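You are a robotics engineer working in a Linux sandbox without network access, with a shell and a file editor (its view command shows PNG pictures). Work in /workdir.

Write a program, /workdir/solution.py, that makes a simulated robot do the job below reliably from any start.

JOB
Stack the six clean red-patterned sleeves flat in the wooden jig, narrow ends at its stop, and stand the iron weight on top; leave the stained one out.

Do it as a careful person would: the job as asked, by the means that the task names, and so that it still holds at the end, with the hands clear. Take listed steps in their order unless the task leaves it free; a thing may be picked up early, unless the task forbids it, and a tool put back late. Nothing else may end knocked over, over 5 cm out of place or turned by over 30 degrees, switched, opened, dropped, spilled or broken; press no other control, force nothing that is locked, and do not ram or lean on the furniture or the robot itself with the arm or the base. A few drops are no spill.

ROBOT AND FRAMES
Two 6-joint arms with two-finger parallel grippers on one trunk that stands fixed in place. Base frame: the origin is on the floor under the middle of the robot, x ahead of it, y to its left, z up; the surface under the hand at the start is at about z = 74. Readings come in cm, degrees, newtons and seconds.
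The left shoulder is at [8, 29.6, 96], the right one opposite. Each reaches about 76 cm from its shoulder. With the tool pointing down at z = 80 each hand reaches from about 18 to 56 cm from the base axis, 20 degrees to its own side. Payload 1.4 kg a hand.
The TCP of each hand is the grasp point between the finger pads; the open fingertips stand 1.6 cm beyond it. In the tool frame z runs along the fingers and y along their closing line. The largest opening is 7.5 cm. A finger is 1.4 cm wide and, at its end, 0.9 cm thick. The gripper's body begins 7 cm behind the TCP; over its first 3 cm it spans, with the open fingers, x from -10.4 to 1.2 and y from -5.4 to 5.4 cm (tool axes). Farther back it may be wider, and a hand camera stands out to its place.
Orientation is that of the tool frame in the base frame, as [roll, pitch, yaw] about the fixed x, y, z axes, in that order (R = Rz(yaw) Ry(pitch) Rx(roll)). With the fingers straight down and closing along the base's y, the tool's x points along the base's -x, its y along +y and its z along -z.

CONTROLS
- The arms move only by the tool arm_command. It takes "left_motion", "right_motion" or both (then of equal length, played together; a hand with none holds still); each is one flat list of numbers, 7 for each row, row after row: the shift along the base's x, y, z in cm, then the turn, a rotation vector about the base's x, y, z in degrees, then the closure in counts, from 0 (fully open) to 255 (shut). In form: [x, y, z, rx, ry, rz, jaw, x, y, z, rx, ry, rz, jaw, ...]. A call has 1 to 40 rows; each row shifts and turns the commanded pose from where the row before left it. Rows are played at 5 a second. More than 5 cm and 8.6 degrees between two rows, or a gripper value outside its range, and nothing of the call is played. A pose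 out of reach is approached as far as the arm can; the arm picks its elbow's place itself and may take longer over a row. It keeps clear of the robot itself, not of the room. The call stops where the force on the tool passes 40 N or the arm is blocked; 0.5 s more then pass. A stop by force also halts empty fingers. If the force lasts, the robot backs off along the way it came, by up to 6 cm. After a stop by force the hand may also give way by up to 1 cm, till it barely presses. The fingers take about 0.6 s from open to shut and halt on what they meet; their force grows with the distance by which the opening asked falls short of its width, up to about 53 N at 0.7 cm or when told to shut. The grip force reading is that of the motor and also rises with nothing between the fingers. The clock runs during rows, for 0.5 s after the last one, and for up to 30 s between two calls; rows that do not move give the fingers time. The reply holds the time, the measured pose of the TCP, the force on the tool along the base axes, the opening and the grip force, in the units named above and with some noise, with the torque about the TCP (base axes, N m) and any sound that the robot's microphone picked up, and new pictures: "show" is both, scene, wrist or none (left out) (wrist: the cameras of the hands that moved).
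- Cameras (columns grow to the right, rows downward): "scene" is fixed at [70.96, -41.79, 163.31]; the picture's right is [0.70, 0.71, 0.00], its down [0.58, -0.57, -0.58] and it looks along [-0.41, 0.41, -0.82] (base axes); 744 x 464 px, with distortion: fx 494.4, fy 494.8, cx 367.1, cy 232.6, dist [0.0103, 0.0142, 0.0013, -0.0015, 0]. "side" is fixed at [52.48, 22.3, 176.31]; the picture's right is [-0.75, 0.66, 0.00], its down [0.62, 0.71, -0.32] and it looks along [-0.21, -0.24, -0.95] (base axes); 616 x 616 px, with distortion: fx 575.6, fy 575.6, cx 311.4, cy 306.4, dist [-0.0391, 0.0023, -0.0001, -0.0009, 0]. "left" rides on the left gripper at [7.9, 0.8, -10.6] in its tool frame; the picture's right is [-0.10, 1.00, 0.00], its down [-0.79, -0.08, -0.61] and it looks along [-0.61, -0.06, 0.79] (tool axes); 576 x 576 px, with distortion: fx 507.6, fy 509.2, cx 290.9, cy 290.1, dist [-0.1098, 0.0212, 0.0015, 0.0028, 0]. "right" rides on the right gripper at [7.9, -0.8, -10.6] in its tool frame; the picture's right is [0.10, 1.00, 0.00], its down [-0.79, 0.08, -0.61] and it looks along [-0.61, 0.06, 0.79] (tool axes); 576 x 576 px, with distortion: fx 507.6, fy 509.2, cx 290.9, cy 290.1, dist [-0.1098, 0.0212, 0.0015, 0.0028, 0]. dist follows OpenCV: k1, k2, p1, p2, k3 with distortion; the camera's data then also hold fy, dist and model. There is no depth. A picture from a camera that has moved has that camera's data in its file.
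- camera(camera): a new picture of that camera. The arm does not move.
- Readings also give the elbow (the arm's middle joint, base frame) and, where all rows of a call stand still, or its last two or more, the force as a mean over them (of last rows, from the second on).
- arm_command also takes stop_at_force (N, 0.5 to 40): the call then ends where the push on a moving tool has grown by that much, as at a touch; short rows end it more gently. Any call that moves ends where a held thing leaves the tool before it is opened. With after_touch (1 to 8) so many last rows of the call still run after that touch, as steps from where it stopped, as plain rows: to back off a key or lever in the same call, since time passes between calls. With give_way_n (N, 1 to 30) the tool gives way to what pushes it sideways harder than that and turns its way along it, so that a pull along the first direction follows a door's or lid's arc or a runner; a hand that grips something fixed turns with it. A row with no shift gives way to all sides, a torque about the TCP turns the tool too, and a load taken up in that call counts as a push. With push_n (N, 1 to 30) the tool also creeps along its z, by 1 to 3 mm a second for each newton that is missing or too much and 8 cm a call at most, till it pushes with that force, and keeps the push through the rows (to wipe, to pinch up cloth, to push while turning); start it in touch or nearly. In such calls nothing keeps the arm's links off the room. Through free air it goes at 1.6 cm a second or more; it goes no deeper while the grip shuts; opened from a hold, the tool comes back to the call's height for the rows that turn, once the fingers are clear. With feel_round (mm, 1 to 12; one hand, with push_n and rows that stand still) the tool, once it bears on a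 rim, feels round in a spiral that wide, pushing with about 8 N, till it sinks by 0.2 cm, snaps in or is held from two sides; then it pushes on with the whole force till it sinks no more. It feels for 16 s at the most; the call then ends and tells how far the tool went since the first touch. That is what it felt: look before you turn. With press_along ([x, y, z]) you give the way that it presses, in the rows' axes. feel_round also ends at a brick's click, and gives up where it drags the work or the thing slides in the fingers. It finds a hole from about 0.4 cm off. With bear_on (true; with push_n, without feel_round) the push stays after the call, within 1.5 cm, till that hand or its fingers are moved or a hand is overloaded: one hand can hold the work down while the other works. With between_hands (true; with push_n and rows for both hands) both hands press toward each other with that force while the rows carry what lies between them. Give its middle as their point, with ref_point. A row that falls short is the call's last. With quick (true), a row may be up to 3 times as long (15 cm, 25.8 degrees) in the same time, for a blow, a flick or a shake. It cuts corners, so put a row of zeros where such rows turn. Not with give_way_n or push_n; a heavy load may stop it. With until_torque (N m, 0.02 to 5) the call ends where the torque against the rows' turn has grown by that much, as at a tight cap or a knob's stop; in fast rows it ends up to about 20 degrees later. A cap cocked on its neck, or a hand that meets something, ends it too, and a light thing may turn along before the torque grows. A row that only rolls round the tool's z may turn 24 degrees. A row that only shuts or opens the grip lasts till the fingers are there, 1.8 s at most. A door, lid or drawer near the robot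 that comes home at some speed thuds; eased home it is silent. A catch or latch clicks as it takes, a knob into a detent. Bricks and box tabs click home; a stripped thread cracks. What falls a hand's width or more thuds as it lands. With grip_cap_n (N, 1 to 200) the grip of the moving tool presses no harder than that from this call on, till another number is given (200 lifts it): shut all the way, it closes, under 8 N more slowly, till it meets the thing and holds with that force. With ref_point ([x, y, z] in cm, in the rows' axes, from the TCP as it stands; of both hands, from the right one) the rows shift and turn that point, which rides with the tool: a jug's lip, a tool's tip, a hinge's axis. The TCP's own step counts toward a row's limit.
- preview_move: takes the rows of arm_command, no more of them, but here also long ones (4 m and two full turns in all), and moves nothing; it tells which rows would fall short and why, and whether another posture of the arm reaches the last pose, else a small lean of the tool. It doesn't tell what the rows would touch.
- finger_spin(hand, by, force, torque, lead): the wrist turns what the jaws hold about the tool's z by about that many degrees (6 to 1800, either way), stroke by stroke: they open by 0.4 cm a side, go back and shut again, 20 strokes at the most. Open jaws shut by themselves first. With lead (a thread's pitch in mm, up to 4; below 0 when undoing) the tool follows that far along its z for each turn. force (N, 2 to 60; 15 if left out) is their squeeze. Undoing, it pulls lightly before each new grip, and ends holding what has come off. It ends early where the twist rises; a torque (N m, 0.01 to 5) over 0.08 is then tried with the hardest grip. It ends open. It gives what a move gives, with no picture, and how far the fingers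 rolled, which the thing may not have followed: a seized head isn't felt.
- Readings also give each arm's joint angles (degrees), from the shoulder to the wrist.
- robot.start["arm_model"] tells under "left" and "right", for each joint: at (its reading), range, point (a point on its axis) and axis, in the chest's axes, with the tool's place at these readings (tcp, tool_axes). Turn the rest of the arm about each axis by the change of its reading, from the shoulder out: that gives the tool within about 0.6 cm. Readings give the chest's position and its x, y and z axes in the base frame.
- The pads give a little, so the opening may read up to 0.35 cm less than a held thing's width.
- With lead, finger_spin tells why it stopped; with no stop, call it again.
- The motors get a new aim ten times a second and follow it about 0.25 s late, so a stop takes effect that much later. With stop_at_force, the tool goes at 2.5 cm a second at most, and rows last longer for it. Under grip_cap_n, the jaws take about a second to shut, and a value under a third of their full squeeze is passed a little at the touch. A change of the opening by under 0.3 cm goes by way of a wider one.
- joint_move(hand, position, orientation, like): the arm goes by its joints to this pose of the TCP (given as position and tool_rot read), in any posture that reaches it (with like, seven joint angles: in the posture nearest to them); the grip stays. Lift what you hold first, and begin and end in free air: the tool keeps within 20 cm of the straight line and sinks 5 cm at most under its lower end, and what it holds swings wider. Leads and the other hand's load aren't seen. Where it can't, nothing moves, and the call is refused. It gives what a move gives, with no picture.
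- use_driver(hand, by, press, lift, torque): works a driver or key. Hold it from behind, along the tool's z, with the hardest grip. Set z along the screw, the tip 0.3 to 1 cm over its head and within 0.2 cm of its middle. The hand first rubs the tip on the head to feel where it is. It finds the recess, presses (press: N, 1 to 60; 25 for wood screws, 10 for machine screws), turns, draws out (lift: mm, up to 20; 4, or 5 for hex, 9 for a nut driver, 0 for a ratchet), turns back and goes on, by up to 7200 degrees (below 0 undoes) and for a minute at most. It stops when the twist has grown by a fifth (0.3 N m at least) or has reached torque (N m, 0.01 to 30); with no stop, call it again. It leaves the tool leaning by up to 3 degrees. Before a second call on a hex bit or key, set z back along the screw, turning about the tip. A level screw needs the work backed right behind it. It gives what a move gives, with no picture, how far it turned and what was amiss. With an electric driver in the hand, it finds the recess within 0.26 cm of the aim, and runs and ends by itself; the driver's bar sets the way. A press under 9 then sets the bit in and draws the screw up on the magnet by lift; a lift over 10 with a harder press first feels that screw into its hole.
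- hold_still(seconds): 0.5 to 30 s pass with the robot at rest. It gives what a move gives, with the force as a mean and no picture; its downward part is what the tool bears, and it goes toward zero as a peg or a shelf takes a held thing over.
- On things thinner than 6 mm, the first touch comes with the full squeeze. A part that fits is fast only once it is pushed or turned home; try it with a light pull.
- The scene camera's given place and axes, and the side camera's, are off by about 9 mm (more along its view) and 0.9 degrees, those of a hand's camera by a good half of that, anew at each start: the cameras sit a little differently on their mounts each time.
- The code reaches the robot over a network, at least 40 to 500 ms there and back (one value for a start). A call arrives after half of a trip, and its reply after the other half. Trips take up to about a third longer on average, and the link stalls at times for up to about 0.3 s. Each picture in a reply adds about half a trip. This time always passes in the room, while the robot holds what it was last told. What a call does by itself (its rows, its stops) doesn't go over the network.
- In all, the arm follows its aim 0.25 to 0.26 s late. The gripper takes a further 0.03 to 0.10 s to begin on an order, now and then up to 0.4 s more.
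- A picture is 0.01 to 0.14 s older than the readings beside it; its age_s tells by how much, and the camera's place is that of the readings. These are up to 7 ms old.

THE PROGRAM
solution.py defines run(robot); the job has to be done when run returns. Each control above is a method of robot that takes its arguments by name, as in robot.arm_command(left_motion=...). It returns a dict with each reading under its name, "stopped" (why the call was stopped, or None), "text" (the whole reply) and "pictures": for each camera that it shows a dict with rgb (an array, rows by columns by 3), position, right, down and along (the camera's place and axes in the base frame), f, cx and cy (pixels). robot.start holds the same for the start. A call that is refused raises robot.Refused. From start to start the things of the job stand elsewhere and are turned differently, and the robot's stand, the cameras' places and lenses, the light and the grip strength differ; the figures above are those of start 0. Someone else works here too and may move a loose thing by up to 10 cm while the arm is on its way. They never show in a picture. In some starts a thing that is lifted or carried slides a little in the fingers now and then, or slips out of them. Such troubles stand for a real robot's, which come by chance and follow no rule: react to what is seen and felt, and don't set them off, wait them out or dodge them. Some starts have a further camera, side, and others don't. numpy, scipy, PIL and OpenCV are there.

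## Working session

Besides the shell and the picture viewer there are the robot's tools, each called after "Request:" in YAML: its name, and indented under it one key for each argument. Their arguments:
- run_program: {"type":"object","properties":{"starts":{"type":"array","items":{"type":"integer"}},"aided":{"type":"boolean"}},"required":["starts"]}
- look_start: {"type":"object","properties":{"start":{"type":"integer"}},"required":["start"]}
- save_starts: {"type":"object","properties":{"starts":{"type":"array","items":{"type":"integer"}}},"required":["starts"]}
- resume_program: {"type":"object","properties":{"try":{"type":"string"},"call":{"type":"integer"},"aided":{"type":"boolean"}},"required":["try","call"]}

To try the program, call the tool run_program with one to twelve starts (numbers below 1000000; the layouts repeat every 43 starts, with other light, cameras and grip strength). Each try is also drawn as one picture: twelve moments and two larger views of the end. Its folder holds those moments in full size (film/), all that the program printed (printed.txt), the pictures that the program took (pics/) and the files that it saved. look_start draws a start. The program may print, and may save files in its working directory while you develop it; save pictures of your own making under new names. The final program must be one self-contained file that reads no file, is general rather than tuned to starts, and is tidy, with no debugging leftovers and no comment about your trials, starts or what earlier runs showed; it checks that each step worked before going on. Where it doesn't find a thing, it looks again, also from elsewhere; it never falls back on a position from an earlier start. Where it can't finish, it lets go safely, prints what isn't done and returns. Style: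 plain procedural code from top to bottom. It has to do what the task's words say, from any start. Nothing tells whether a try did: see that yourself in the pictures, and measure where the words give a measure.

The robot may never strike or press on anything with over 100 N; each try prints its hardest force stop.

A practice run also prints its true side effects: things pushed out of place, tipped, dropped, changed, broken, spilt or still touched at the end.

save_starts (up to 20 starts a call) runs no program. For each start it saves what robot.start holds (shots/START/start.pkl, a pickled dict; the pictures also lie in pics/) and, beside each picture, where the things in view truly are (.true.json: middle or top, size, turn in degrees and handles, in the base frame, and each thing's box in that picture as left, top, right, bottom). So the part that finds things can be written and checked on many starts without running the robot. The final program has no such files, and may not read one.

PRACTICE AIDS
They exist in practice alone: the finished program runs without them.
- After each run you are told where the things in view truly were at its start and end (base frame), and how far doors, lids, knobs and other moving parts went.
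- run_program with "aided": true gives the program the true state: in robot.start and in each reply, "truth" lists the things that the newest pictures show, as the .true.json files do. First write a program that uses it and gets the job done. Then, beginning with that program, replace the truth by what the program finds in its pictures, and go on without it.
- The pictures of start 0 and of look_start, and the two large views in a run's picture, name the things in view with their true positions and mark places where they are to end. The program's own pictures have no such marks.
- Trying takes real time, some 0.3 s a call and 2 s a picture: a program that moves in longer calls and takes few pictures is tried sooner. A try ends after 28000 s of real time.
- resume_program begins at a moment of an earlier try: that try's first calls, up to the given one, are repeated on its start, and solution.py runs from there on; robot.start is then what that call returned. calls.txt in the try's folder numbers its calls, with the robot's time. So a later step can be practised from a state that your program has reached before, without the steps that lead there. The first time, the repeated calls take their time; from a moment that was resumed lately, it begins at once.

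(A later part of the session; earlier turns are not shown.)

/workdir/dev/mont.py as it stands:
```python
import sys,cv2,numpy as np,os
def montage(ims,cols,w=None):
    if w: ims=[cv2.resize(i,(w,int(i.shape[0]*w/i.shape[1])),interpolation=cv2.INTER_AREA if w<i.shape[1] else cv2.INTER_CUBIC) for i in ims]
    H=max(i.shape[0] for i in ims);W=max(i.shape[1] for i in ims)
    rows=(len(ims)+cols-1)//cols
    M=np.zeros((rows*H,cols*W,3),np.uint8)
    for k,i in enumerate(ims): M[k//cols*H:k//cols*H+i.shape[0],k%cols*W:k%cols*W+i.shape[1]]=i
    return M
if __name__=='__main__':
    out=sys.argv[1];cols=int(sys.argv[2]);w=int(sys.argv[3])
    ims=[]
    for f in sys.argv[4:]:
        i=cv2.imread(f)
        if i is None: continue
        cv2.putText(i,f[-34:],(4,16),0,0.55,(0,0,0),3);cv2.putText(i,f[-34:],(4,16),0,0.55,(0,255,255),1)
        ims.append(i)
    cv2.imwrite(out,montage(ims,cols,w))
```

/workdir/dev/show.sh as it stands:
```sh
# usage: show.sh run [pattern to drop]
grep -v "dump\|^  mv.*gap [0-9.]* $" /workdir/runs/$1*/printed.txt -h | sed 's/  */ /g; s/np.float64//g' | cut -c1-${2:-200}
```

```bash
cd /workdir
sh dev/show.sh 033 250 | grep -v "^ cam\|HELD before\|slid" | head -90
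```

```text
SLEEVE 0
 sleeve 0 [-0.29 16.57 -1.03] [-0.02 -0.02 -0.01 0.14 -0.09 -0.01] 144 [0.96 0.99] blot 0.0
 TRUE [-0.1 16.5 -0.6] z0.1 [ 0.5 23.5 -0.2] z0.1 s[ 0.2 30.5 0.6] z0.1 [-0.1 37.5 -0.4] z0.1 [ 0.5 44.5 0.2] z0.1 [ 0.2 51.5 -0.4] z0.1 [-0.2 58.5 0.6] z0.1
 touch [-0.17 -0.13 -0.3 ] -1.4
 shut 15.38 [15.45 -2.65 1.53] 0.15
 HELD low tip [15.2 -3.9 2.6] NF [-0.1 -3.1 1.3] NN [25. -7. 2.8] WN [25.9 4.3 0.2] WF [-0.1 2.4 0.2] C [12.8 -0.4 2. ]
 TRUE laid [-0.1 -0.4 -0.2] z0.3 [ 0.4 23.6 -0.2] z0.1 [-0.1 37.5 -0.4] z0.1 [ 0.5 44.5 0.2] z0.1 [ 0.2 51.5 -0.4] z0.1 [-0.2 58.5 0.6] z0.1
 faults [0. 0.84 0.01 0.6 ] [13 15 15 16] [-0.5 -0.5 -0.4 -0.4 -0.3 -0.4 -0.3 -0.2 -0.2]
SLEEVE 1
 sleeve 1 [ 0.26 23.73 -0.53] [-0. 0.03 -0. -0.14 -0.01 -0.03] 156 [1.01 0.99] blot 0.0
 touch [-0.1 -0.21 -0.4 ] -1.4
 shut 15.32 [15. -2.45 1.41] 0.14
 HELD low tip [14.9 -3.8 2. ] NF [-0.1 2. 0.2] NN [-0.1 -3.3 1.9] WN [26.4 -6.8 2.5] WF [26.6 4.9 0.3] C [13.4 -0.7 1.4]
 TRUE laid [-0. -0.5 0. ] z0.3 [-0.1 -0.4 -0. ] z0.3 [-0.1 37.5 -0.4] z0.1 [ 0.5 44.5 0.2] z0.1 [ 0.2 51.5 -0.4] z0.1 [-0.2 58.5 0.6] z0.1
 faults [0. 0.34 0.09 0.33] [12 14 14 16] [-0.4 -0.4 -0.4 -0.4 -0.3 -0.3 -0.3 -0.2 -0.3]
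SLEEVE 2
 sleeve 2 [-0.12 30.88 -1.09] [ 0.04 0.1 -0.1 -0.41 0.02 -0.16] 205 [1. 1.01] blot 8.125
 drag [ 0.25 -14.88 1.09] (0, -8, (-26.809060758698354))
 touch [-0.55 0.22 -0.05] -1.0095374843759575
 TRUE dragged s[ 0.6 17. 6.8] z0.1 [-0.1 37.5 -0.4] z0.1 [ 0.5 44.5 0.2] z0.1 [ 0.2 51.5 -0.4] z0.1 [-0.2 58.5 0.6] z0.1
 sleeve 2 [ 0.48 17.07 6.85] [ 0.03 0.29 0.13 -0.52 0.3 -0.16] 315 [0.97 1. ] blot 8.5625
 drag [-0.03 -1.08 -6.85] (0, -8, (-42.180888469453244))
 touch [-0.23 0.07 -0.15] -1.0095374843759575
 TRUE dragged s[ 1.5 15.5 2.4] z0.1 [-0.1 37.5 -0.4] z0.1 [ 0.5 44.5 0.2] z0.1 [ 0.2 51.5 -0.4] z0.1 [-0.2 58.5 0.6] z0.1
 sleeve 2 [ 1.36 15.63 2.11] [ 0.03 0.24 0.09 -0.45 0.21 -0.1 ] 291 [0.97 1.01] blot 8.4375
SLEEVE 3
 sleeve 3 [-0.31 36.97 -0.59] [ 0.06 -0.06 -0.11 -0.66 0.1 -0.21] 156 [1. 1.] blot 0.0
 drag [ 0.05 -6.47 0.59] (0, -8, (-12.109277344121699))
 touch [-0.35 0.02 -0.09] -1.0095374843759575
 TRUE dragged s[ 1.5 15.5 2.4] z0.1 [ 0.7 30.2 6.3] z0.1 [ 0.5 44.5 0.2] z0.1 [ 0.2 51.5 -0.4] z0.1 [-0.2 58.5 0.6] z0.1
 sleeve 3 [ 0.49 29.41 6.36] [ 0.07 0.13 0.1 -0.15 0.47 -0.04] 150 [0.95 1.02] blot 0.0
 sleeve 3 [ 0.47 29.7 5.79] [-0.01 0.01 0.02 -0.39 -0.02 -0.22] 106 [0.95 0.99] blot 0.0
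 touch [-0.04 -0.13 -0.27] -1.4
 shut 14.58 [14.71 -2.31 2.01] 0.15
 HELD low tip [14.3 -3.8 2.6] NF [ 0.1 -3.1 2.1] NN [26.8 -6.9 2.9] WN [27. 4.8 0.3] WF [0.3 2.2 0.3] C [13.9 -0.7 1.5]
 TRUE laid [-0.1 -0.5 0. ] z0.3 [-0.1 -0.4 -0. ] z0.3 [ 0.1 -0.3 -1.6] z2.9 s[ 1.5 15.5 2.4] z0.1 [ 0.5 44.5 0.4] z0.1 [ 0.2 51.5 -0.4] z0.1 [-0.2 58.5 0.6] z0.1
 faults [ 0. 13. 0.16 0.38] [12 13 14 16] [2.8 2.2 1.7 1.2 0.8 0.6 0.2 0.1 0.1]
SLEEVE 4
 sleeve 4 [ 0.32 43.61 0.35] [ 0.04 -0.05 -0.12 -0.4 -0.04 -0.18] 182 [1.02 1. ] blot 0.0
 drag [ -0.07 -13.11 -0.35] (0, -8, (-7.477295200974495))
 touch [-0.19 0.08 -0.02] -1.0095374843759575
 TRUE dragged s[ 1.5 15.5 2.4] z0.1 [ 1.8 31.5 -1.9] z0.1 [ 0.2 51.5 -0.6] z0.1 [-0.2 58.5 0.6] z0.1
 sleeve 4 [ 1.62 31.1 -1.96] [0.05 0.04 0.11 0.09 0.38 0.07] 193 [0.99 1.02] blot 0.0
 sleeve 4 [ 1.5 31.05 -2.53] [ 0.01 -0.09 -0.01 0.12 -0. 0.1 ] 228 [1.01 1. ] blot 0.0
 touch [ 0.08 -0.12 -0.35] -1.4
 shut 14.12 [13.99 -2.47 2.04] 0.16
 HELD low tip [14. -3.8 2.5] NF [ 0.9 -2.5 1.9] NN [27.4 -7.5 2.8] WN [28.2 4.2 0.4] WF [1.3 2.8 0.2] C [14.8 -0.7 1.4]
 TRUE laid [-0.1 -0.5 0. ] z0.3 [-0.1 -0.4 -0. ] z0.3 [ 0. 0. -2.7] z2.9 [ 1.1 0.3 -4.7] z3.2 s[ 1.6 16.8 -6. ] z0.1 [ 0.2 51.5 -0.6] z0.1 [-0.2 58.5 0.6] z0.1
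 faults [ 0. 14. 0.21 0.23] [13 14 13 16] [3.7 3.2 2.8 2.3 1.9 1.6 1.4 1.3 1.2]
SLEEVE 5
 sleeve 5 [-0.03 51.43 -0.43] [ 0.04 0.09 -0.03 -0.23 0.13 -0.09] 205 [1.04 1.01] blot 0.0
 drag [ 0.14 -20.93 0.43] (0, -8, (-0.27923738478296667))
 touch [-0.07 0.02 0.09] -1.0095374843759575
 TRUE dragged s[ 1.6 16.8 -6. ] z0.1 [ 0.7 30.6 0.2] z0.1 [-0.2 58.5 0.6] z0.1
 sleeve 5 [ 0.54 30.7 0.45] [0.1 0.07 0.15 0.01 0.68 0.01] 200 [0.99 1.01] blot 0.0
 sleeve 5 [ 0.55 30.28 -0.22] [-0. -0. -0.03 -0.04 -0.1 -0.04] 354 [1. 1.] blot 0.0
 touch [-0.03 -0.29 -0.37] -1.4
 shut 14.87 [14.7 -2.12 2.16] 0.15
 HELD low tip [14.4 -3.8 2.6] NF [0.4 2.3 0.3] NN [ 0.3 -3. 2.1] WN [27. -6.6 3.1] WF [27.2 5. 0.3] C [14. -0.5 1.5]
 TRUE laid [-0.1 -0.5 0. ] z0.3 [ 0.3 -0.4 -1.2] z3.0 [-0.1 -0.4 -0. ] z0.3 [ 0. 0.1 -3. ] z2.9 [ 0.8 0.4 -4.9] z3.2 s[ 1.6 16.8 -6. ] z0.1 [-0.2 58.5 0.6] z0.1
 faults [ 0. 10. 0.26 1.55] [11 10 14 16] [3.4 2.8 2.3 1.9 1.5 1.2 1. 0.9 0.8]
SLEEVE 6
 sleeve 6 [-0.31 58.47 0.73] [ 0.06 0.12 -0.05 -0.52 0.17 -0.2 ] 241 [1. 1.01] blot 0.0
 drag [ -0.34 -27.97 -0.73] (0, -8, (-1.2304099926064158))
 touch [-0.15 -0.04 -0.01] -1.0095374843759575
 TRUE dragged s[ 1.6 16.8 -6. ] z0.1 [ 1.1 29.1 5.6] z0.1
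 sleeve 6 [ 0.93 28.26 5.63] [0.06 0.03 0.11 0.08 0.43 0.06] 194 [0.97 1.01] blot 0.0
 sleeve 6 [ 0.83 29.17 4.93] [-0.01 0.07 -0.04 -0.04 -0.12 -0.06] 468 [1.01 1.01] blot 0.0
 touch [ 0.34 0.16 -0.25] -1.4
 shut 14.27 [14.77 -1.87 2.28] 0.17
 HELD low tip [14.5 -3.7 2.6] NF [ 0.1 -2.5 1.9] NN [26.8 -6.3 3. ] WN [27.2 5.4 0.3] WF [0.3 2.9 0.3] C [13.9 -0.2 1.3]
 TRUE laid [-0.1 -0.4 -0.2] z0.3 [-0.1 -0.3 -0.2] z0.3 [-0.1 -0.1 -2. ] z3.0 [ 0.1 0.3 -4.3] z3.0 [ 0.3 0.4 -2.3] z2.9 [ 0.7 0.7 -6. ] z3.2 s[ 1.6 16.8 -6. ] z0.1
 faults [ 0.92 16. 0.25 0.22] [16 16 13 16] [3.3 2.7 2.1 1.5 1. 0.8 0.6 0.4 0.3]
 sleeve 2 [ 1.47 16.96 -6.02] [ 0.01 0.32 0.08 -0.65 0.09 -0.1 ] 266 [1. 1.01] blot 9.1875
 drag [-1.68 13.44 6.02] (0, -8, (-18.392818927019622))
 touch [-0.19 0.21 -0.13] -1.0095374843759575
 TRUE dragged s[ 1.5 29.6 -0.4] z0.1
 sleeve 2 [ 1.34 29.45 -0.24] [ 0.03 0.12 0.04 -0.18 0.17 -0.1 ] 309 [1. 1.02] blot 7.4375
 scene weight [64.69 9.16 74. ] 0.7489779861067598
 plan left 42 [64.69 9.16 77.7 ] [-19.54 -45.84]
 knob [-0.7 0. 0. ] 0.89 [ 0.59 -0.39 -0.69]
 knob [ 0.7 -0.7 0. ] 0.74 [-0.49 -0.23 0.38]
 mv l t 346.6 err [ 9.65 8.59 -1.08] [ 1.43 0.54 11.47] F [-7. 2.8 0.1] gap 0.0 stopped in row 10 (left hand): the held thing left the tool; the commanded pose is now the measured one
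 scene weight [57.69 2.16 74. ] 0.7335411400900362
 plan left 30 [57.69 2.16 77.7 ] [-28.3 -45.84]
 knob [-0.7 0. 0. ] 0.79 [ 0.33 -0.3 -0.66]
 knob [ 0. -0.7 0. ] 0.81 [-0.22 0.09 0.41]
 knob [-1.4 1.4 0. ] 0.79 [-1.03 0.81 -1.13]
 TRUE end [ 1. -0.6 -0.1] z0.9 [ 1. -0.5 -0.3] z0.5 [ 1.1 -0.3 -2. ] z2.9 [ 1.2 0.1 -4.3] z2.9 [ 1.3 0.2 -2.5] z2.9 [ 1.8 0.4 -6. ] z3.1 s[ 1.5 29.6 -0.4] z0.1
```

```bash
cd /workdir/runs/033_start13; ls v*; python3 ../../dev/mont.py ../../dev/a.png 3 500 v*check.jpg
```

```text
v01_sleeve0.jpg
v02_check.jpg
v03_sleeve1.jpg
v04_check.jpg
v05_sleeve2.jpg
v06_sleeve2.jpg
v07_sleeve2.jpg
v08_sleeve3.jpg
v09_sleeve3.jpg
v10_sleeve3.jpg
v11_check.jpg
v12_sleeve4.jpg
v13_sleeve4.jpg
v14_sleeve4.jpg
v15_check.jpg
v16_sleeve5.jpg
v17_sleeve5.jpg
v18_sleeve5.jpg
v19_check.jpg
v20_sleeve6.jpg
v21_sleeve6.jpg
v22_sleeve6.jpg
v23_check.jpg
v24_sleeve2.jpg
v25_sleeve2.jpg
v26_weight.jpg
v27_weight.jpg
v28_weight.jpg
v29_weight.jpg
v30_weight.jpg
```

View /workdir/dev/a.png

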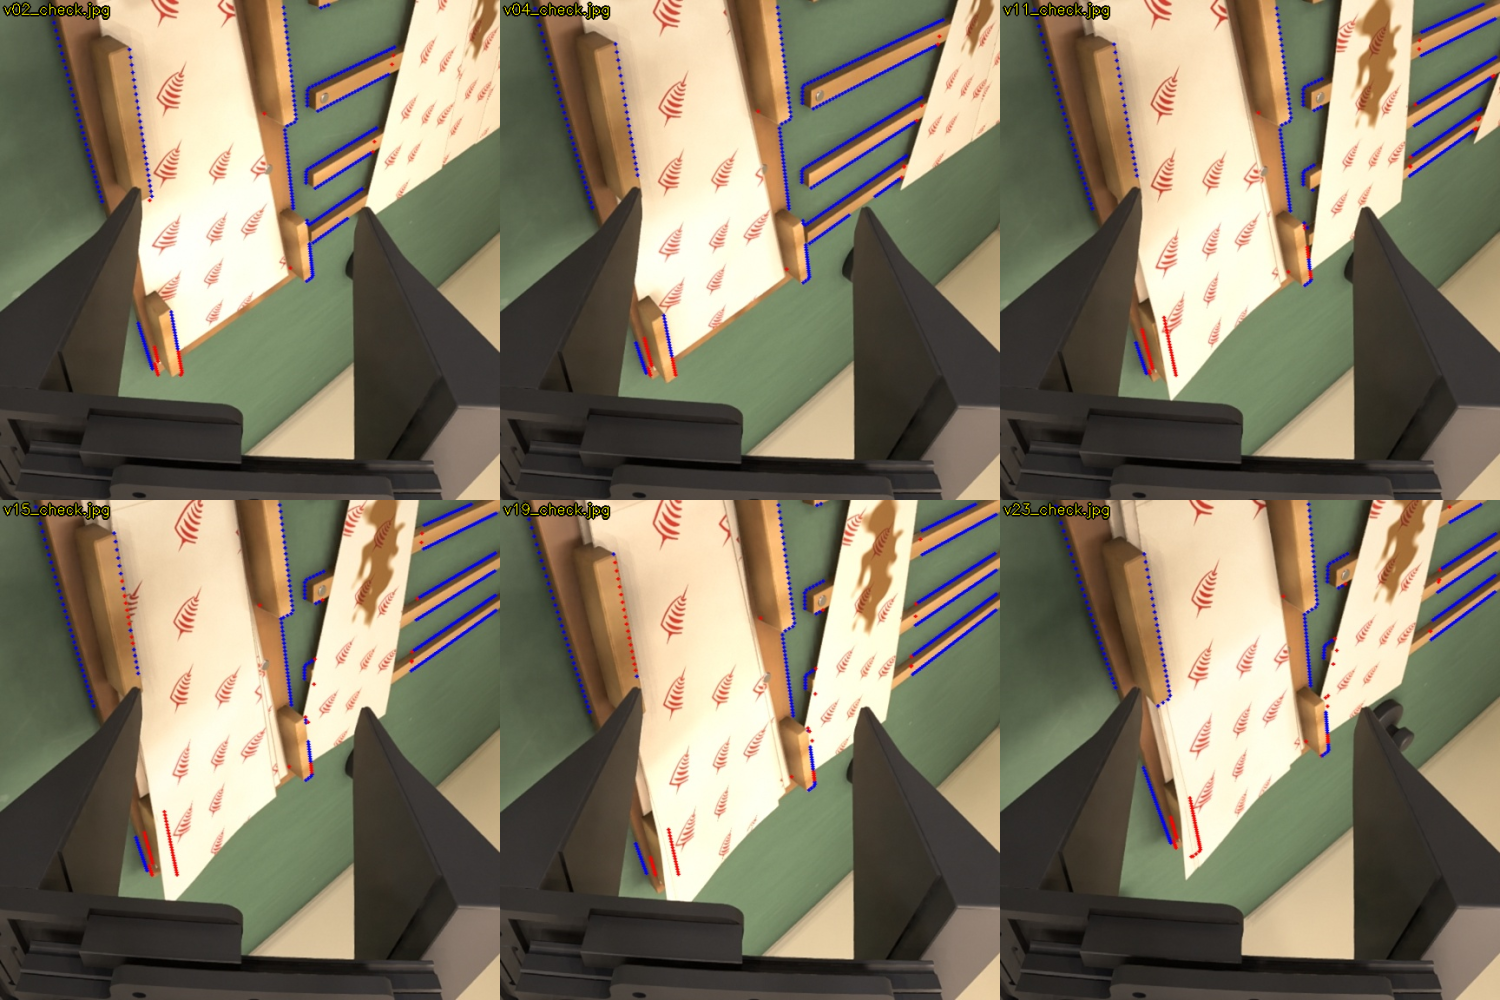

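```bash
cd /workdir/runs/033_start13; python3 ../../dev/mont.py ../../dev/a.png 2 800 v26_weight.jpg v27_weight.jpg v29_weight.jpg v30_weight.jpg; grep "left the tool" printed.txt | cut -c90-400
```

```text
pped in row 10 (left hand): the held thing left the tool; the commanded pose is now the measured one
```

View /workdir/dev/a.png

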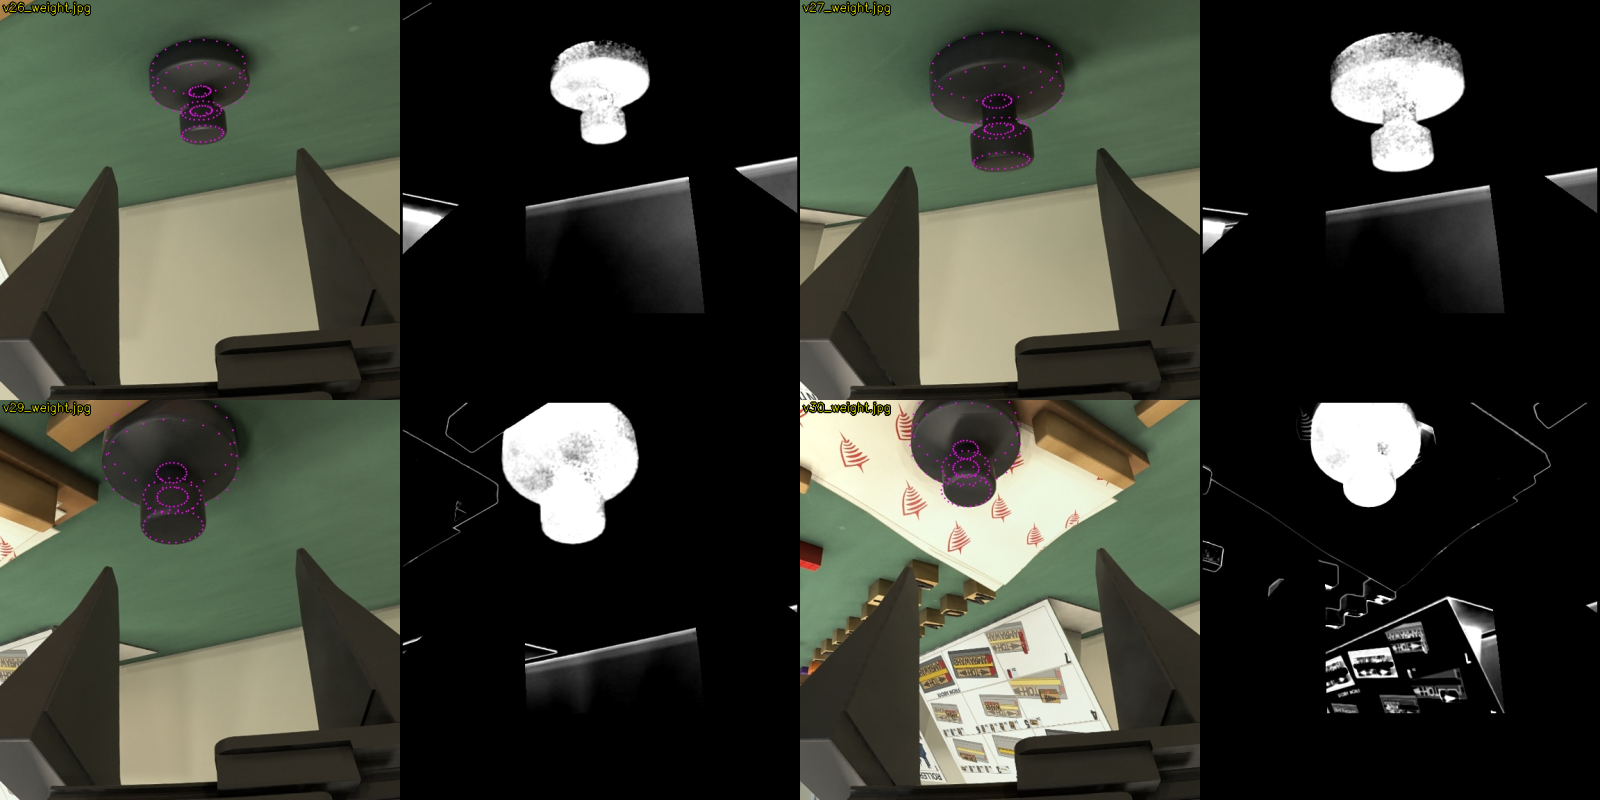

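```bash
cd /workdir && wc -l dev/p*.py dev/dbg.py && cat dev/build.sh dev/show.sh
```

```text
  312 dev/p1.py
  161 dev/p2.py
  250 dev/p3.py
  107 dev/p4.py
   44 dev/dbg.py
  874 total
cd /workdir/dev; cat p1.py dbg.py p2.py p3.py ${1:-p4.py} > ../solution.py; python3 -c "import ast;ast.parse(open('/workdir/solution.py').read())"
# usage: show.sh run [pattern to drop]
grep -v "dump\|^  mv.*gap [0-9.]* $" /workdir/runs/$1*/printed.txt -h | sed 's/  */ /g; s/np.float64//g' | cut -c1-${2:-200}
```

```bash
cd /workdir && cat dev/p1.py
```

```text
import itertools

import cv2
import numpy as np
from scipy.ndimage import gaussian_filter1d, map_coordinates
from scipy.optimize import least_squares
from scipy.spatial.transform import Rotation

# Lengths are in cm and angles in degrees. A flat pose is (x, y, yaw).
DEBUG = []  #D
TABLE, WOOD, PAPER, DARK = range(4)
TOP = 74.0
DECK = TOP + 1.0
FENCE_TOP = DECK + 2.1
FENCES = np.array([(2.2, 9.8), (18.6, 26.2)])
RAILS = (4.0, 11.0, 18.0, 24.4)
WEIGHT = [(3.1, 0, 1.6), (0.7, 1.6, 3.0), (1.3, 3.0, 4.6)]  # radius, bottom and top of its disc, neck and knob
KNOB = np.array([0, 0, 3.7])
SLEEVES = 7
PARKING, STATION = 16.0, 30.5  # from the jig along the rails: for the stained sleeve, and for those beyond the right arm's reach
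DOWN = np.diag([-1.0, 1.0, -1.0])
RAKE, EDGE_YAW = -15, -7  # the fingers' slant in the plane of their pads, and the direction of a sleeve's near edge
SCOOP_GAP, HELD = 3.4, 0.06


# ---------------------------------------------------------------- geometry

def turn(x=0.0, y=0.0, z=0.0):
    return Rotation.from_euler("xyz", [x, y, z], degrees=True).as_matrix()


def spin(vector):
    return Rotation.from_rotvec(vector, degrees=True).as_matrix()


def rotvec(axes):
    return Rotation.from_matrix(axes).as_rotvec(degrees=True)


def unit(v):
    return v / np.maximum(np.linalg.norm(v, axis=-1, keepdims=True), 1e-9)


def ramp(value, low, high):
    return np.clip((value - low) / (high - low), 0, 1)


def span(half, step):
    return np.arange(-round(half / step), round(half / step) + 1) * step


def outof(pose, points):
    """Points given in a flat pose's frame, in the frame around it."""
    return np.asarray(points, float) @ turn(z=pose[2]).T + [pose[0], pose[1], 0]


def into(pose, points):
    return (np.asarray(points, float) - [pose[0], pose[1], 0]) @ turn(z=pose[2])


def relative(frame, pose):
    """A flat pose as seen from another."""
    return np.r_[into(frame, [pose[0], pose[1], 0])[:2], pose[2] - frame[2]]


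def absolute(frame, pose):
    return np.r_[outof(frame, [pose[0], pose[1], 0])[:2], pose[2] + frame[2]]


def solid(pose, x, right, left, low, high, kind):
    """A prism between two x, with the y of its right and left sides at each of them."""
    corners = [(x[0], right[0], 0), (x[1], right[1], 0), (x[1], left[1], 0), (x[0], left[0], 0)]
    return {"corners": outof(pose, corners), "low": low, "high": high, "kind": kind}


def fixtures(jig):
    """The jig's board, stop and four fences, then the rails; the origin is the middle of the stop's inner face."""
    parts = [solid(jig, (-1.1, 28.2), (-5.25, -8.0), (5.25, 8.0), TOP, DECK, WOOD),
             solid(jig, (-0.9, 0), (-3, -3), (3, 3), DECK, FENCE_TOP, WOOD)]
    for x in FENCES:
        inner = 3.45 + 0.12 * x
        parts += [solid(jig, x, inner, inner + 0.9, DECK, FENCE_TOP, WOOD), solid(jig, x, -inner - 0.9, -inner, DECK, FENCE_TOP, WOOD)]
    return parts + [solid(jig, (x - 0.72, x + 0.72), (9.55, 9.55), (65.6, 65.6), TOP, DECK - 0.1, WOOD) for x in RAILS]


def sleeve(pose, height=DECK, margin=0.0):
    """A sleeve; its origin is the middle of its narrow end."""
    half = np.array([3.15, 6.95]) + margin
    return solid(pose, (-0.25 - margin, 27.0 + margin), -half, half, height - 0.02, height, PAPER)


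def first_hit(origin, rays, solids):
    """For each ray the index of the solid that it meets first, or -1."""
    nearest, index = np.full(len(rays), np.inf), np.full(len(rays), -1)
    for k, part in enumerate(solids):
        corners = part["corners"]
        normals = np.vstack([np.cross(np.roll(corners, -1, 0) - corners, [0, 0, 1]), [0, 0, 1], [0, 0, -1]])
        room = np.r_[(normals[:4] * corners).sum(1), part["high"], -part["low"]] - normals @ origin
        rate = rays @ normals.T + 1e-12
        enter = np.where(rate < 0, room / rate, 0).max(1)
        hit = (enter < np.where(rate > 0, room / rate, np.inf).min(1)) & (enter < nearest)
        nearest[hit], index[hit] = enter[hit], k
    return index


# ---------------------------------------------------------------- pictures

def materials(rgb):
    """How much each pixel looks like table, wood, paper or dark metal, with the table as the reference colour."""
    smooth = cv2.GaussianBlur(rgb.astype(np.float32), (0, 0), 0.8)
    level = np.log(smooth + 4)
    spots = cv2.blur(level, (9, 9))[::4, ::4].reshape(-1, 3)
    greenness = spots @ [-0.7, 1, -0.3]
    r, g, b = np.moveaxis(level - np.median(spots[greenness > np.percentile(greenness, 92)], 0), 2, 0)
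    table = ramp(r - g, 0.26, 0.1) * ramp(b - g, 0.25, 0.15) * ramp(smooth[..., 0], 235, 205)
    wood = ramp(r - g, 0.15, 0.4) * ramp(b - g, 0.02, -0.1)
    rest = (1 - table) * (1 - wood)
    return np.array([table, wood, rest * ramp(r, 0.2, 0.7), rest * ramp(r, -0.1, -0.4)], np.float32)


def project(view, points):
    lens = view["lens"]
    c = (points - view["place"]) @ view["axes"]
    x, y = (np.clip(c[..., k] / np.maximum(c[..., 2], 0.5), -1.5, 1.5) for k in (0, 1))
    k1, k2, p1, p2, k3 = lens.get("dist", np.zeros(5))
    r = x * x + y * y
    gain = 1 + r * (k1 + r * (k2 + r * k3))
    u = x * gain + 2 * p1 * x * y + p2 * (r + 2 * x * x)
    v = y * gain + 2 * p2 * x * y + p1 * (r + 2 * y * y)
    return np.stack([lens["cx"] + lens["f"] * u, lens["cy"] + lens.get("fy", lens["f"]) * v], -1)


def new_view(picture):
    """A picture with its camera's pose, its materials, and the two maps that step up at wood and at paper."""
    maps = materials(picture["rgb"])
    return {"lens": picture, "maps": maps, "steps": {WOOD: (1 + maps[WOOD] - maps[TABLE]) / 2, PAPER: maps[PAPER]},
            "iron": np.clip(1 - maps[:3].sum(0), 0, 1),
            "free": np.pad(np.ones(np.array(maps[0].shape) - 8, np.uint8), 4), "place": np.array(picture["position"], float),
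            "axes": np.array([picture["right"], picture["down"], picture["along"]], float).T}


def mask_fingers(view, tcp, axes, gap):
    sections = [(0.8, -0.8, 1.8, 0.5), (1.0, -2.8, -1.0, 1.0), (1.3, -5, -3.4, 1.7), (1.3, -9, -7.0, 3.4)]
    for side, k in itertools.product((-1, 1), range(3)):
        corners = [(x, side * (gap / 2 + y), z) for front, back, z, thick in sections[k:k + 2] for x, y in ((front, -0.12), (front, thick), (back, -0.12))]
        cv2.fillConvexPoly(view["free"], cv2.convexHull(project(view, np.array(corners) @ axes.T + tcp).astype(np.int32)), 0)
    view["free"][int(project(view, axes @ [1.3, 0, -6.4] + tcp)[1]):] = 0


def sample(image, uv):
    return map_coordinates(image, [uv[..., 1], uv[..., 0]], order=1, mode="nearest", output=float)


def shows(view, points):
    return sample(view["free"], project(view, points)) > 0.9


def sample_steps(steps, kinds, uv):
    values = np.zeros(uv.shape[:-1])
    for kind, image in steps.items():
        values[kinds == kind] = sample(image, uv[kinds == kind])
    return values


def outline(view, solids, wanted, spacing=0.33):
    """Points on the wanted solids' edges where two materials should meet, with normals toward the paper or the wood."""
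    points, tangents, owners = [], [], []
    for k in wanted:
        part = solids[k]
        for a, b in zip(part["corners"], np.roll(part["corners"], -1, 0)):
            count = int(np.linalg.norm(b - a) / spacing) + 1
            for z in [part["high"]] + [part["low"]] * (part["kind"] == WOOD):
                points += list(a + np.outer((np.arange(count) + 0.5) / count, b - a) + [0, 0, z])
                tangents += [b - a] * count
                owners += [k] * count
    points, owners = np.array(points), np.array(owners)
    rays = unit(points - view["place"])
    across = unit(np.cross(rays, tangents))
    hits = np.array([first_hit(view["place"], rays + side * 0.002 * across, solids) for side in (-1, 1)])
    before, after = np.array([part["kind"] for part in solids] + [TABLE])[hits]
    keep = (before != after) & (hits == owners).any(0) & (rays @ view["axes"][:, 2] > 0.55)
    normals = unit(project(view, points + 0.02 * across) - project(view, points)) * np.sign(after - before)[:, None]
    return {"points": points[keep], "normals": normals[keep], "kinds": np.maximum(before, after)[keep], "owners": owners[keep]}


def search(view, edges, pose, grids, gap):
    """The flat pose on a grid around this one at which the edges agree best with the view."""
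    steps = {kind: cv2.GaussianBlur(image, (0, 0), gap / 2) for kind, image in view["steps"].items()}
    local, offset, best = into(pose, edges["points"]), gap * edges["normals"][:, None], (-np.inf, pose)
    for dy, dyaw in itertools.product(*grids[1:]):
        tries = pose + np.array([(dx, dy, dyaw) for dx in grids[0]])
        uv = project(view, outof((0, tries[0, 1], tries[0, 2]), local)[:, None] + tries * [1, 0, 0])
        rise = sample_steps(steps, edges["kinds"], uv + offset) - sample_steps(steps, edges["kinds"], uv - offset)
        score = (rise * np.abs(rise) * sample(view["free"], uv)).sum(0)
        if score.max() > best[0]:
            best = score.max(), tries[score.argmax()]
    return best[1]


def nearest_edges(view, edges, uv, reach):
    """How far along its normal each edge shows in the view, and how clearly."""
    blur = 1.5 + reach / 10
    margin = int(3 * blur)
    offsets = np.arange(-reach - margin, reach + margin + 1)
    line = uv[:, None] + offsets[:, None] * edges["normals"][:, None]
    rise = 2.5 * blur * gaussian_filter1d(sample_steps(view["steps"], edges["kinds"], line), blur, order=1) * sample(view["free"], line)
    offsets, rise = offsets[margin:-margin], rise[:, margin:-margin]
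    k = np.clip((rise * (1 - 0.3 * (offsets / reach) ** 2)).argmax(1), 1, len(offsets) - 2)
    a, b, c = (rise[np.arange(len(k)), k + j] for j in (-1, 0, 1))
    return offsets[k] + 0.5 * np.clip((a - c) / np.minimum(a - 2 * b + c, -1e-6), -1, 1), b


def shifted(view, pivot, change):
    rotation = spin(change[3:6])
    return dict(view, place=rotation @ (view["place"] - pivot) + pivot + change[:3], axes=rotation @ view["axes"])


def fit(view, pivot, doubt, reaches, solids, wanted, pose=None):
    """Fit the view's camera, and with a pose also the sleeve that lies there, to the edges in the picture.

    The camera shifts and turns about the pivot within about doubt (cm, degrees). Returns that change, the sleeve's pose,
    the number of edge points found on the solids, and the share found of those on the solids and of those on the sleeve."""
    x, sigma = np.zeros(9), np.r_[np.repeat(doubt, 3), 1.0, 1.0, 3.0]
    start = np.zeros(3) if pose is None else pose
    extra = [] if pose is None else [len(solids)]
    for reach in reaches:
        now = shifted(view, pivot, x)
        edges = outline(now, solids + [sleeve(start + x[6:], DECK + 0.03)][:len(extra)], list(wanted) + extra)
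        uv = project(now, edges["points"])
        offset, clear = nearest_edges(now, edges, uv, reach)
        own, local, weight = edges["owners"] == len(solids), into(start + x[6:], edges["points"]), 1.0 * (clear > 0.4)

        def misses(x):
            points = np.where(own[:, None], outof(start + x[6:], local), edges["points"])
            return np.r_[weight * (((project(shifted(view, pivot, x), points) - uv) * edges["normals"]).sum(1) - offset), 1.5 * x / sigma]

        x = least_squares(misses, x, loss="cauchy", f_scale=0.25 * reach + 0.5, max_nfev=10).x
    found, expected = (weight > 0) & (np.abs(misses(x)[:-9]) < 2.5), shows(now, edges["points"])
    shares = [(found & part).sum() / max((expected & part).sum(), 12) for part in (~own, own)]
    if DEBUG: DEBUG[0](shifted(view, pivot, x), edges, found)  #D
    return x[:6], start + x[6:], (found & ~own).sum(), shares


def find_mount(picture, tcp, axes, gap):
    """Place and axes of a hand's camera in the tool frame, corrected by where the fingertips show."""
    view = new_view(picture)
    dark = -np.log(cv2.GaussianBlur(picture["rgb"].astype(np.float32), (0, 0), 0.8).max(2) + 10)
    view["steps"] = {DARK: -np.exp(-dark)}
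    chain = np.array([(-0.55, 0.06, 1.36), (0.6, 0.06, 1.5), (0.6, 0.37, 1.5), (0.6, 0.68, -0.35)]) + [0, gap / 2, 0]
    along = np.concatenate([k + (np.arange(n) + 0.5) / n for k, n in enumerate((8, 5, 8))])
    side = np.repeat([-1, 1], len(along))[:, None]

    def pixels(shift, ahead=0.0):
        points = np.tile(np.transpose([np.interp(along + ahead, range(4), c) for c in chain.T]), (2, 1))
        return project(view, (points * np.where([0, 1, 0], side, 1) - shift) @ axes.T + tcp)

    uv = pixels(np.zeros(3))
    edges = {"normals": unit(pixels(np.zeros(3), 0.02) - uv)[:, ::-1] * [-1, 1] * side, "kinds": np.full(len(uv), DARK)}
    tries = np.array(list(itertools.product(span(56, 2), repeat=2)))
    for finger in np.split(np.arange(len(uv)), 2):
        inner, outer = (sample(dark, uv[finger] + tries[:, None] + s * edges["normals"][finger]) for s in (2.5, -2.5))
        uv[finger] += tries[(np.clip(inner - outer, -0.5, 0.5).mean(1) - 0.5 * inner.std(1)).argmax()]
    shift = least_squares(lambda s: (pixels(s) - uv).ravel(), np.zeros(3)).x
    for reach in (5, 3):
        uv = pixels(shift)
        offset, _ = nearest_edges(view, edges, uv, reach)
        shift = least_squares(lambda s: ((pixels(s) - uv) * edges["normals"]).sum(1) - offset, shift, loss="soft_l1", f_scale=0.5).x
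    return axes.T @ (view["place"] - tcp) + shift, axes.T @ view["axes"]


def blot(view, pose):
    """The area of solid brown that the view shows on a sleeve."""
    x, y = np.meshgrid(np.arange(1, 26, 0.25), span(6, 0.25))
    points = outof(pose, np.dstack([x, y, np.full_like(x, DECK)]))
    brown = (sample(view["maps"][WOOD], project(view, points)) > 0.5) & shows(view, points) & (np.abs(y) < 2 + 0.12 * x)
    return cv2.erode(brown.astype(np.uint8), np.ones((5, 5))).sum() / 16


def ring(radius, height, count=24):
    angles = np.arange(count) * 2 * np.pi / count
    return np.stack([radius * np.cos(angles), radius * np.sin(angles), np.full(count, height)], 1)


def spot_weight(view, around, room):
    """The foot of the weight, searched within this room of a point at the same height, and how well it matches (0 to 1)."""
    feet = np.add(around, [(x, y, 0) for x in span(room[0], 0.7) for y in span(room[1], 0.7)])
    inside, outside = np.vstack([ring(2.5, 1.6, 12), ring(1.3, 1.6, 6), ring(0.6, 4.6, 3)]), ring(4.3, 0.8, 16)
    score = np.zeros(len(feet))
    for points, wanted in ((inside, view["iron"]), (outside, 1 - view["iron"])):
        uv = project(view, feet[:, None] + points)
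        seen = sample(view["free"], uv)
        score += (sample(wanted, uv) * seen).sum(1) / np.maximum(seen.sum(1), 0.7 * len(points))
    return feet[score.argmax()], score.max() - 1


def fit_weight(view, foot):
    """Shift the weight in all three directions until its silhouette covers the iron in the view."""
    gain = (2 * view["iron"] - 1) * view["free"]

    def cover(foot):
        mask = np.zeros(gain.shape, np.uint8)
        for radius, low, high in WEIGHT:
            uv = project(view, foot + np.vstack([ring(radius, low), ring(radius, high)]))
            cv2.fillConvexPoly(mask, cv2.convexHull(np.round(16 * uv).astype(np.int32)), 1, shift=4)
        return gain[mask > 0].sum()

    sight = unit(foot - view["place"])
    steps = np.array([view["axes"][:, 0], np.cross(sight, view["axes"][:, 0]), 2 * sight])
    for size in (0.4, 0.4, 0.4, 0.2, 0.2, 0.2, 0.1, 0.1, 0.05):
        for step in steps:
            foot = max((foot + s * size * step for s in (0, -1, 1)), key=cover)
    return foot
```

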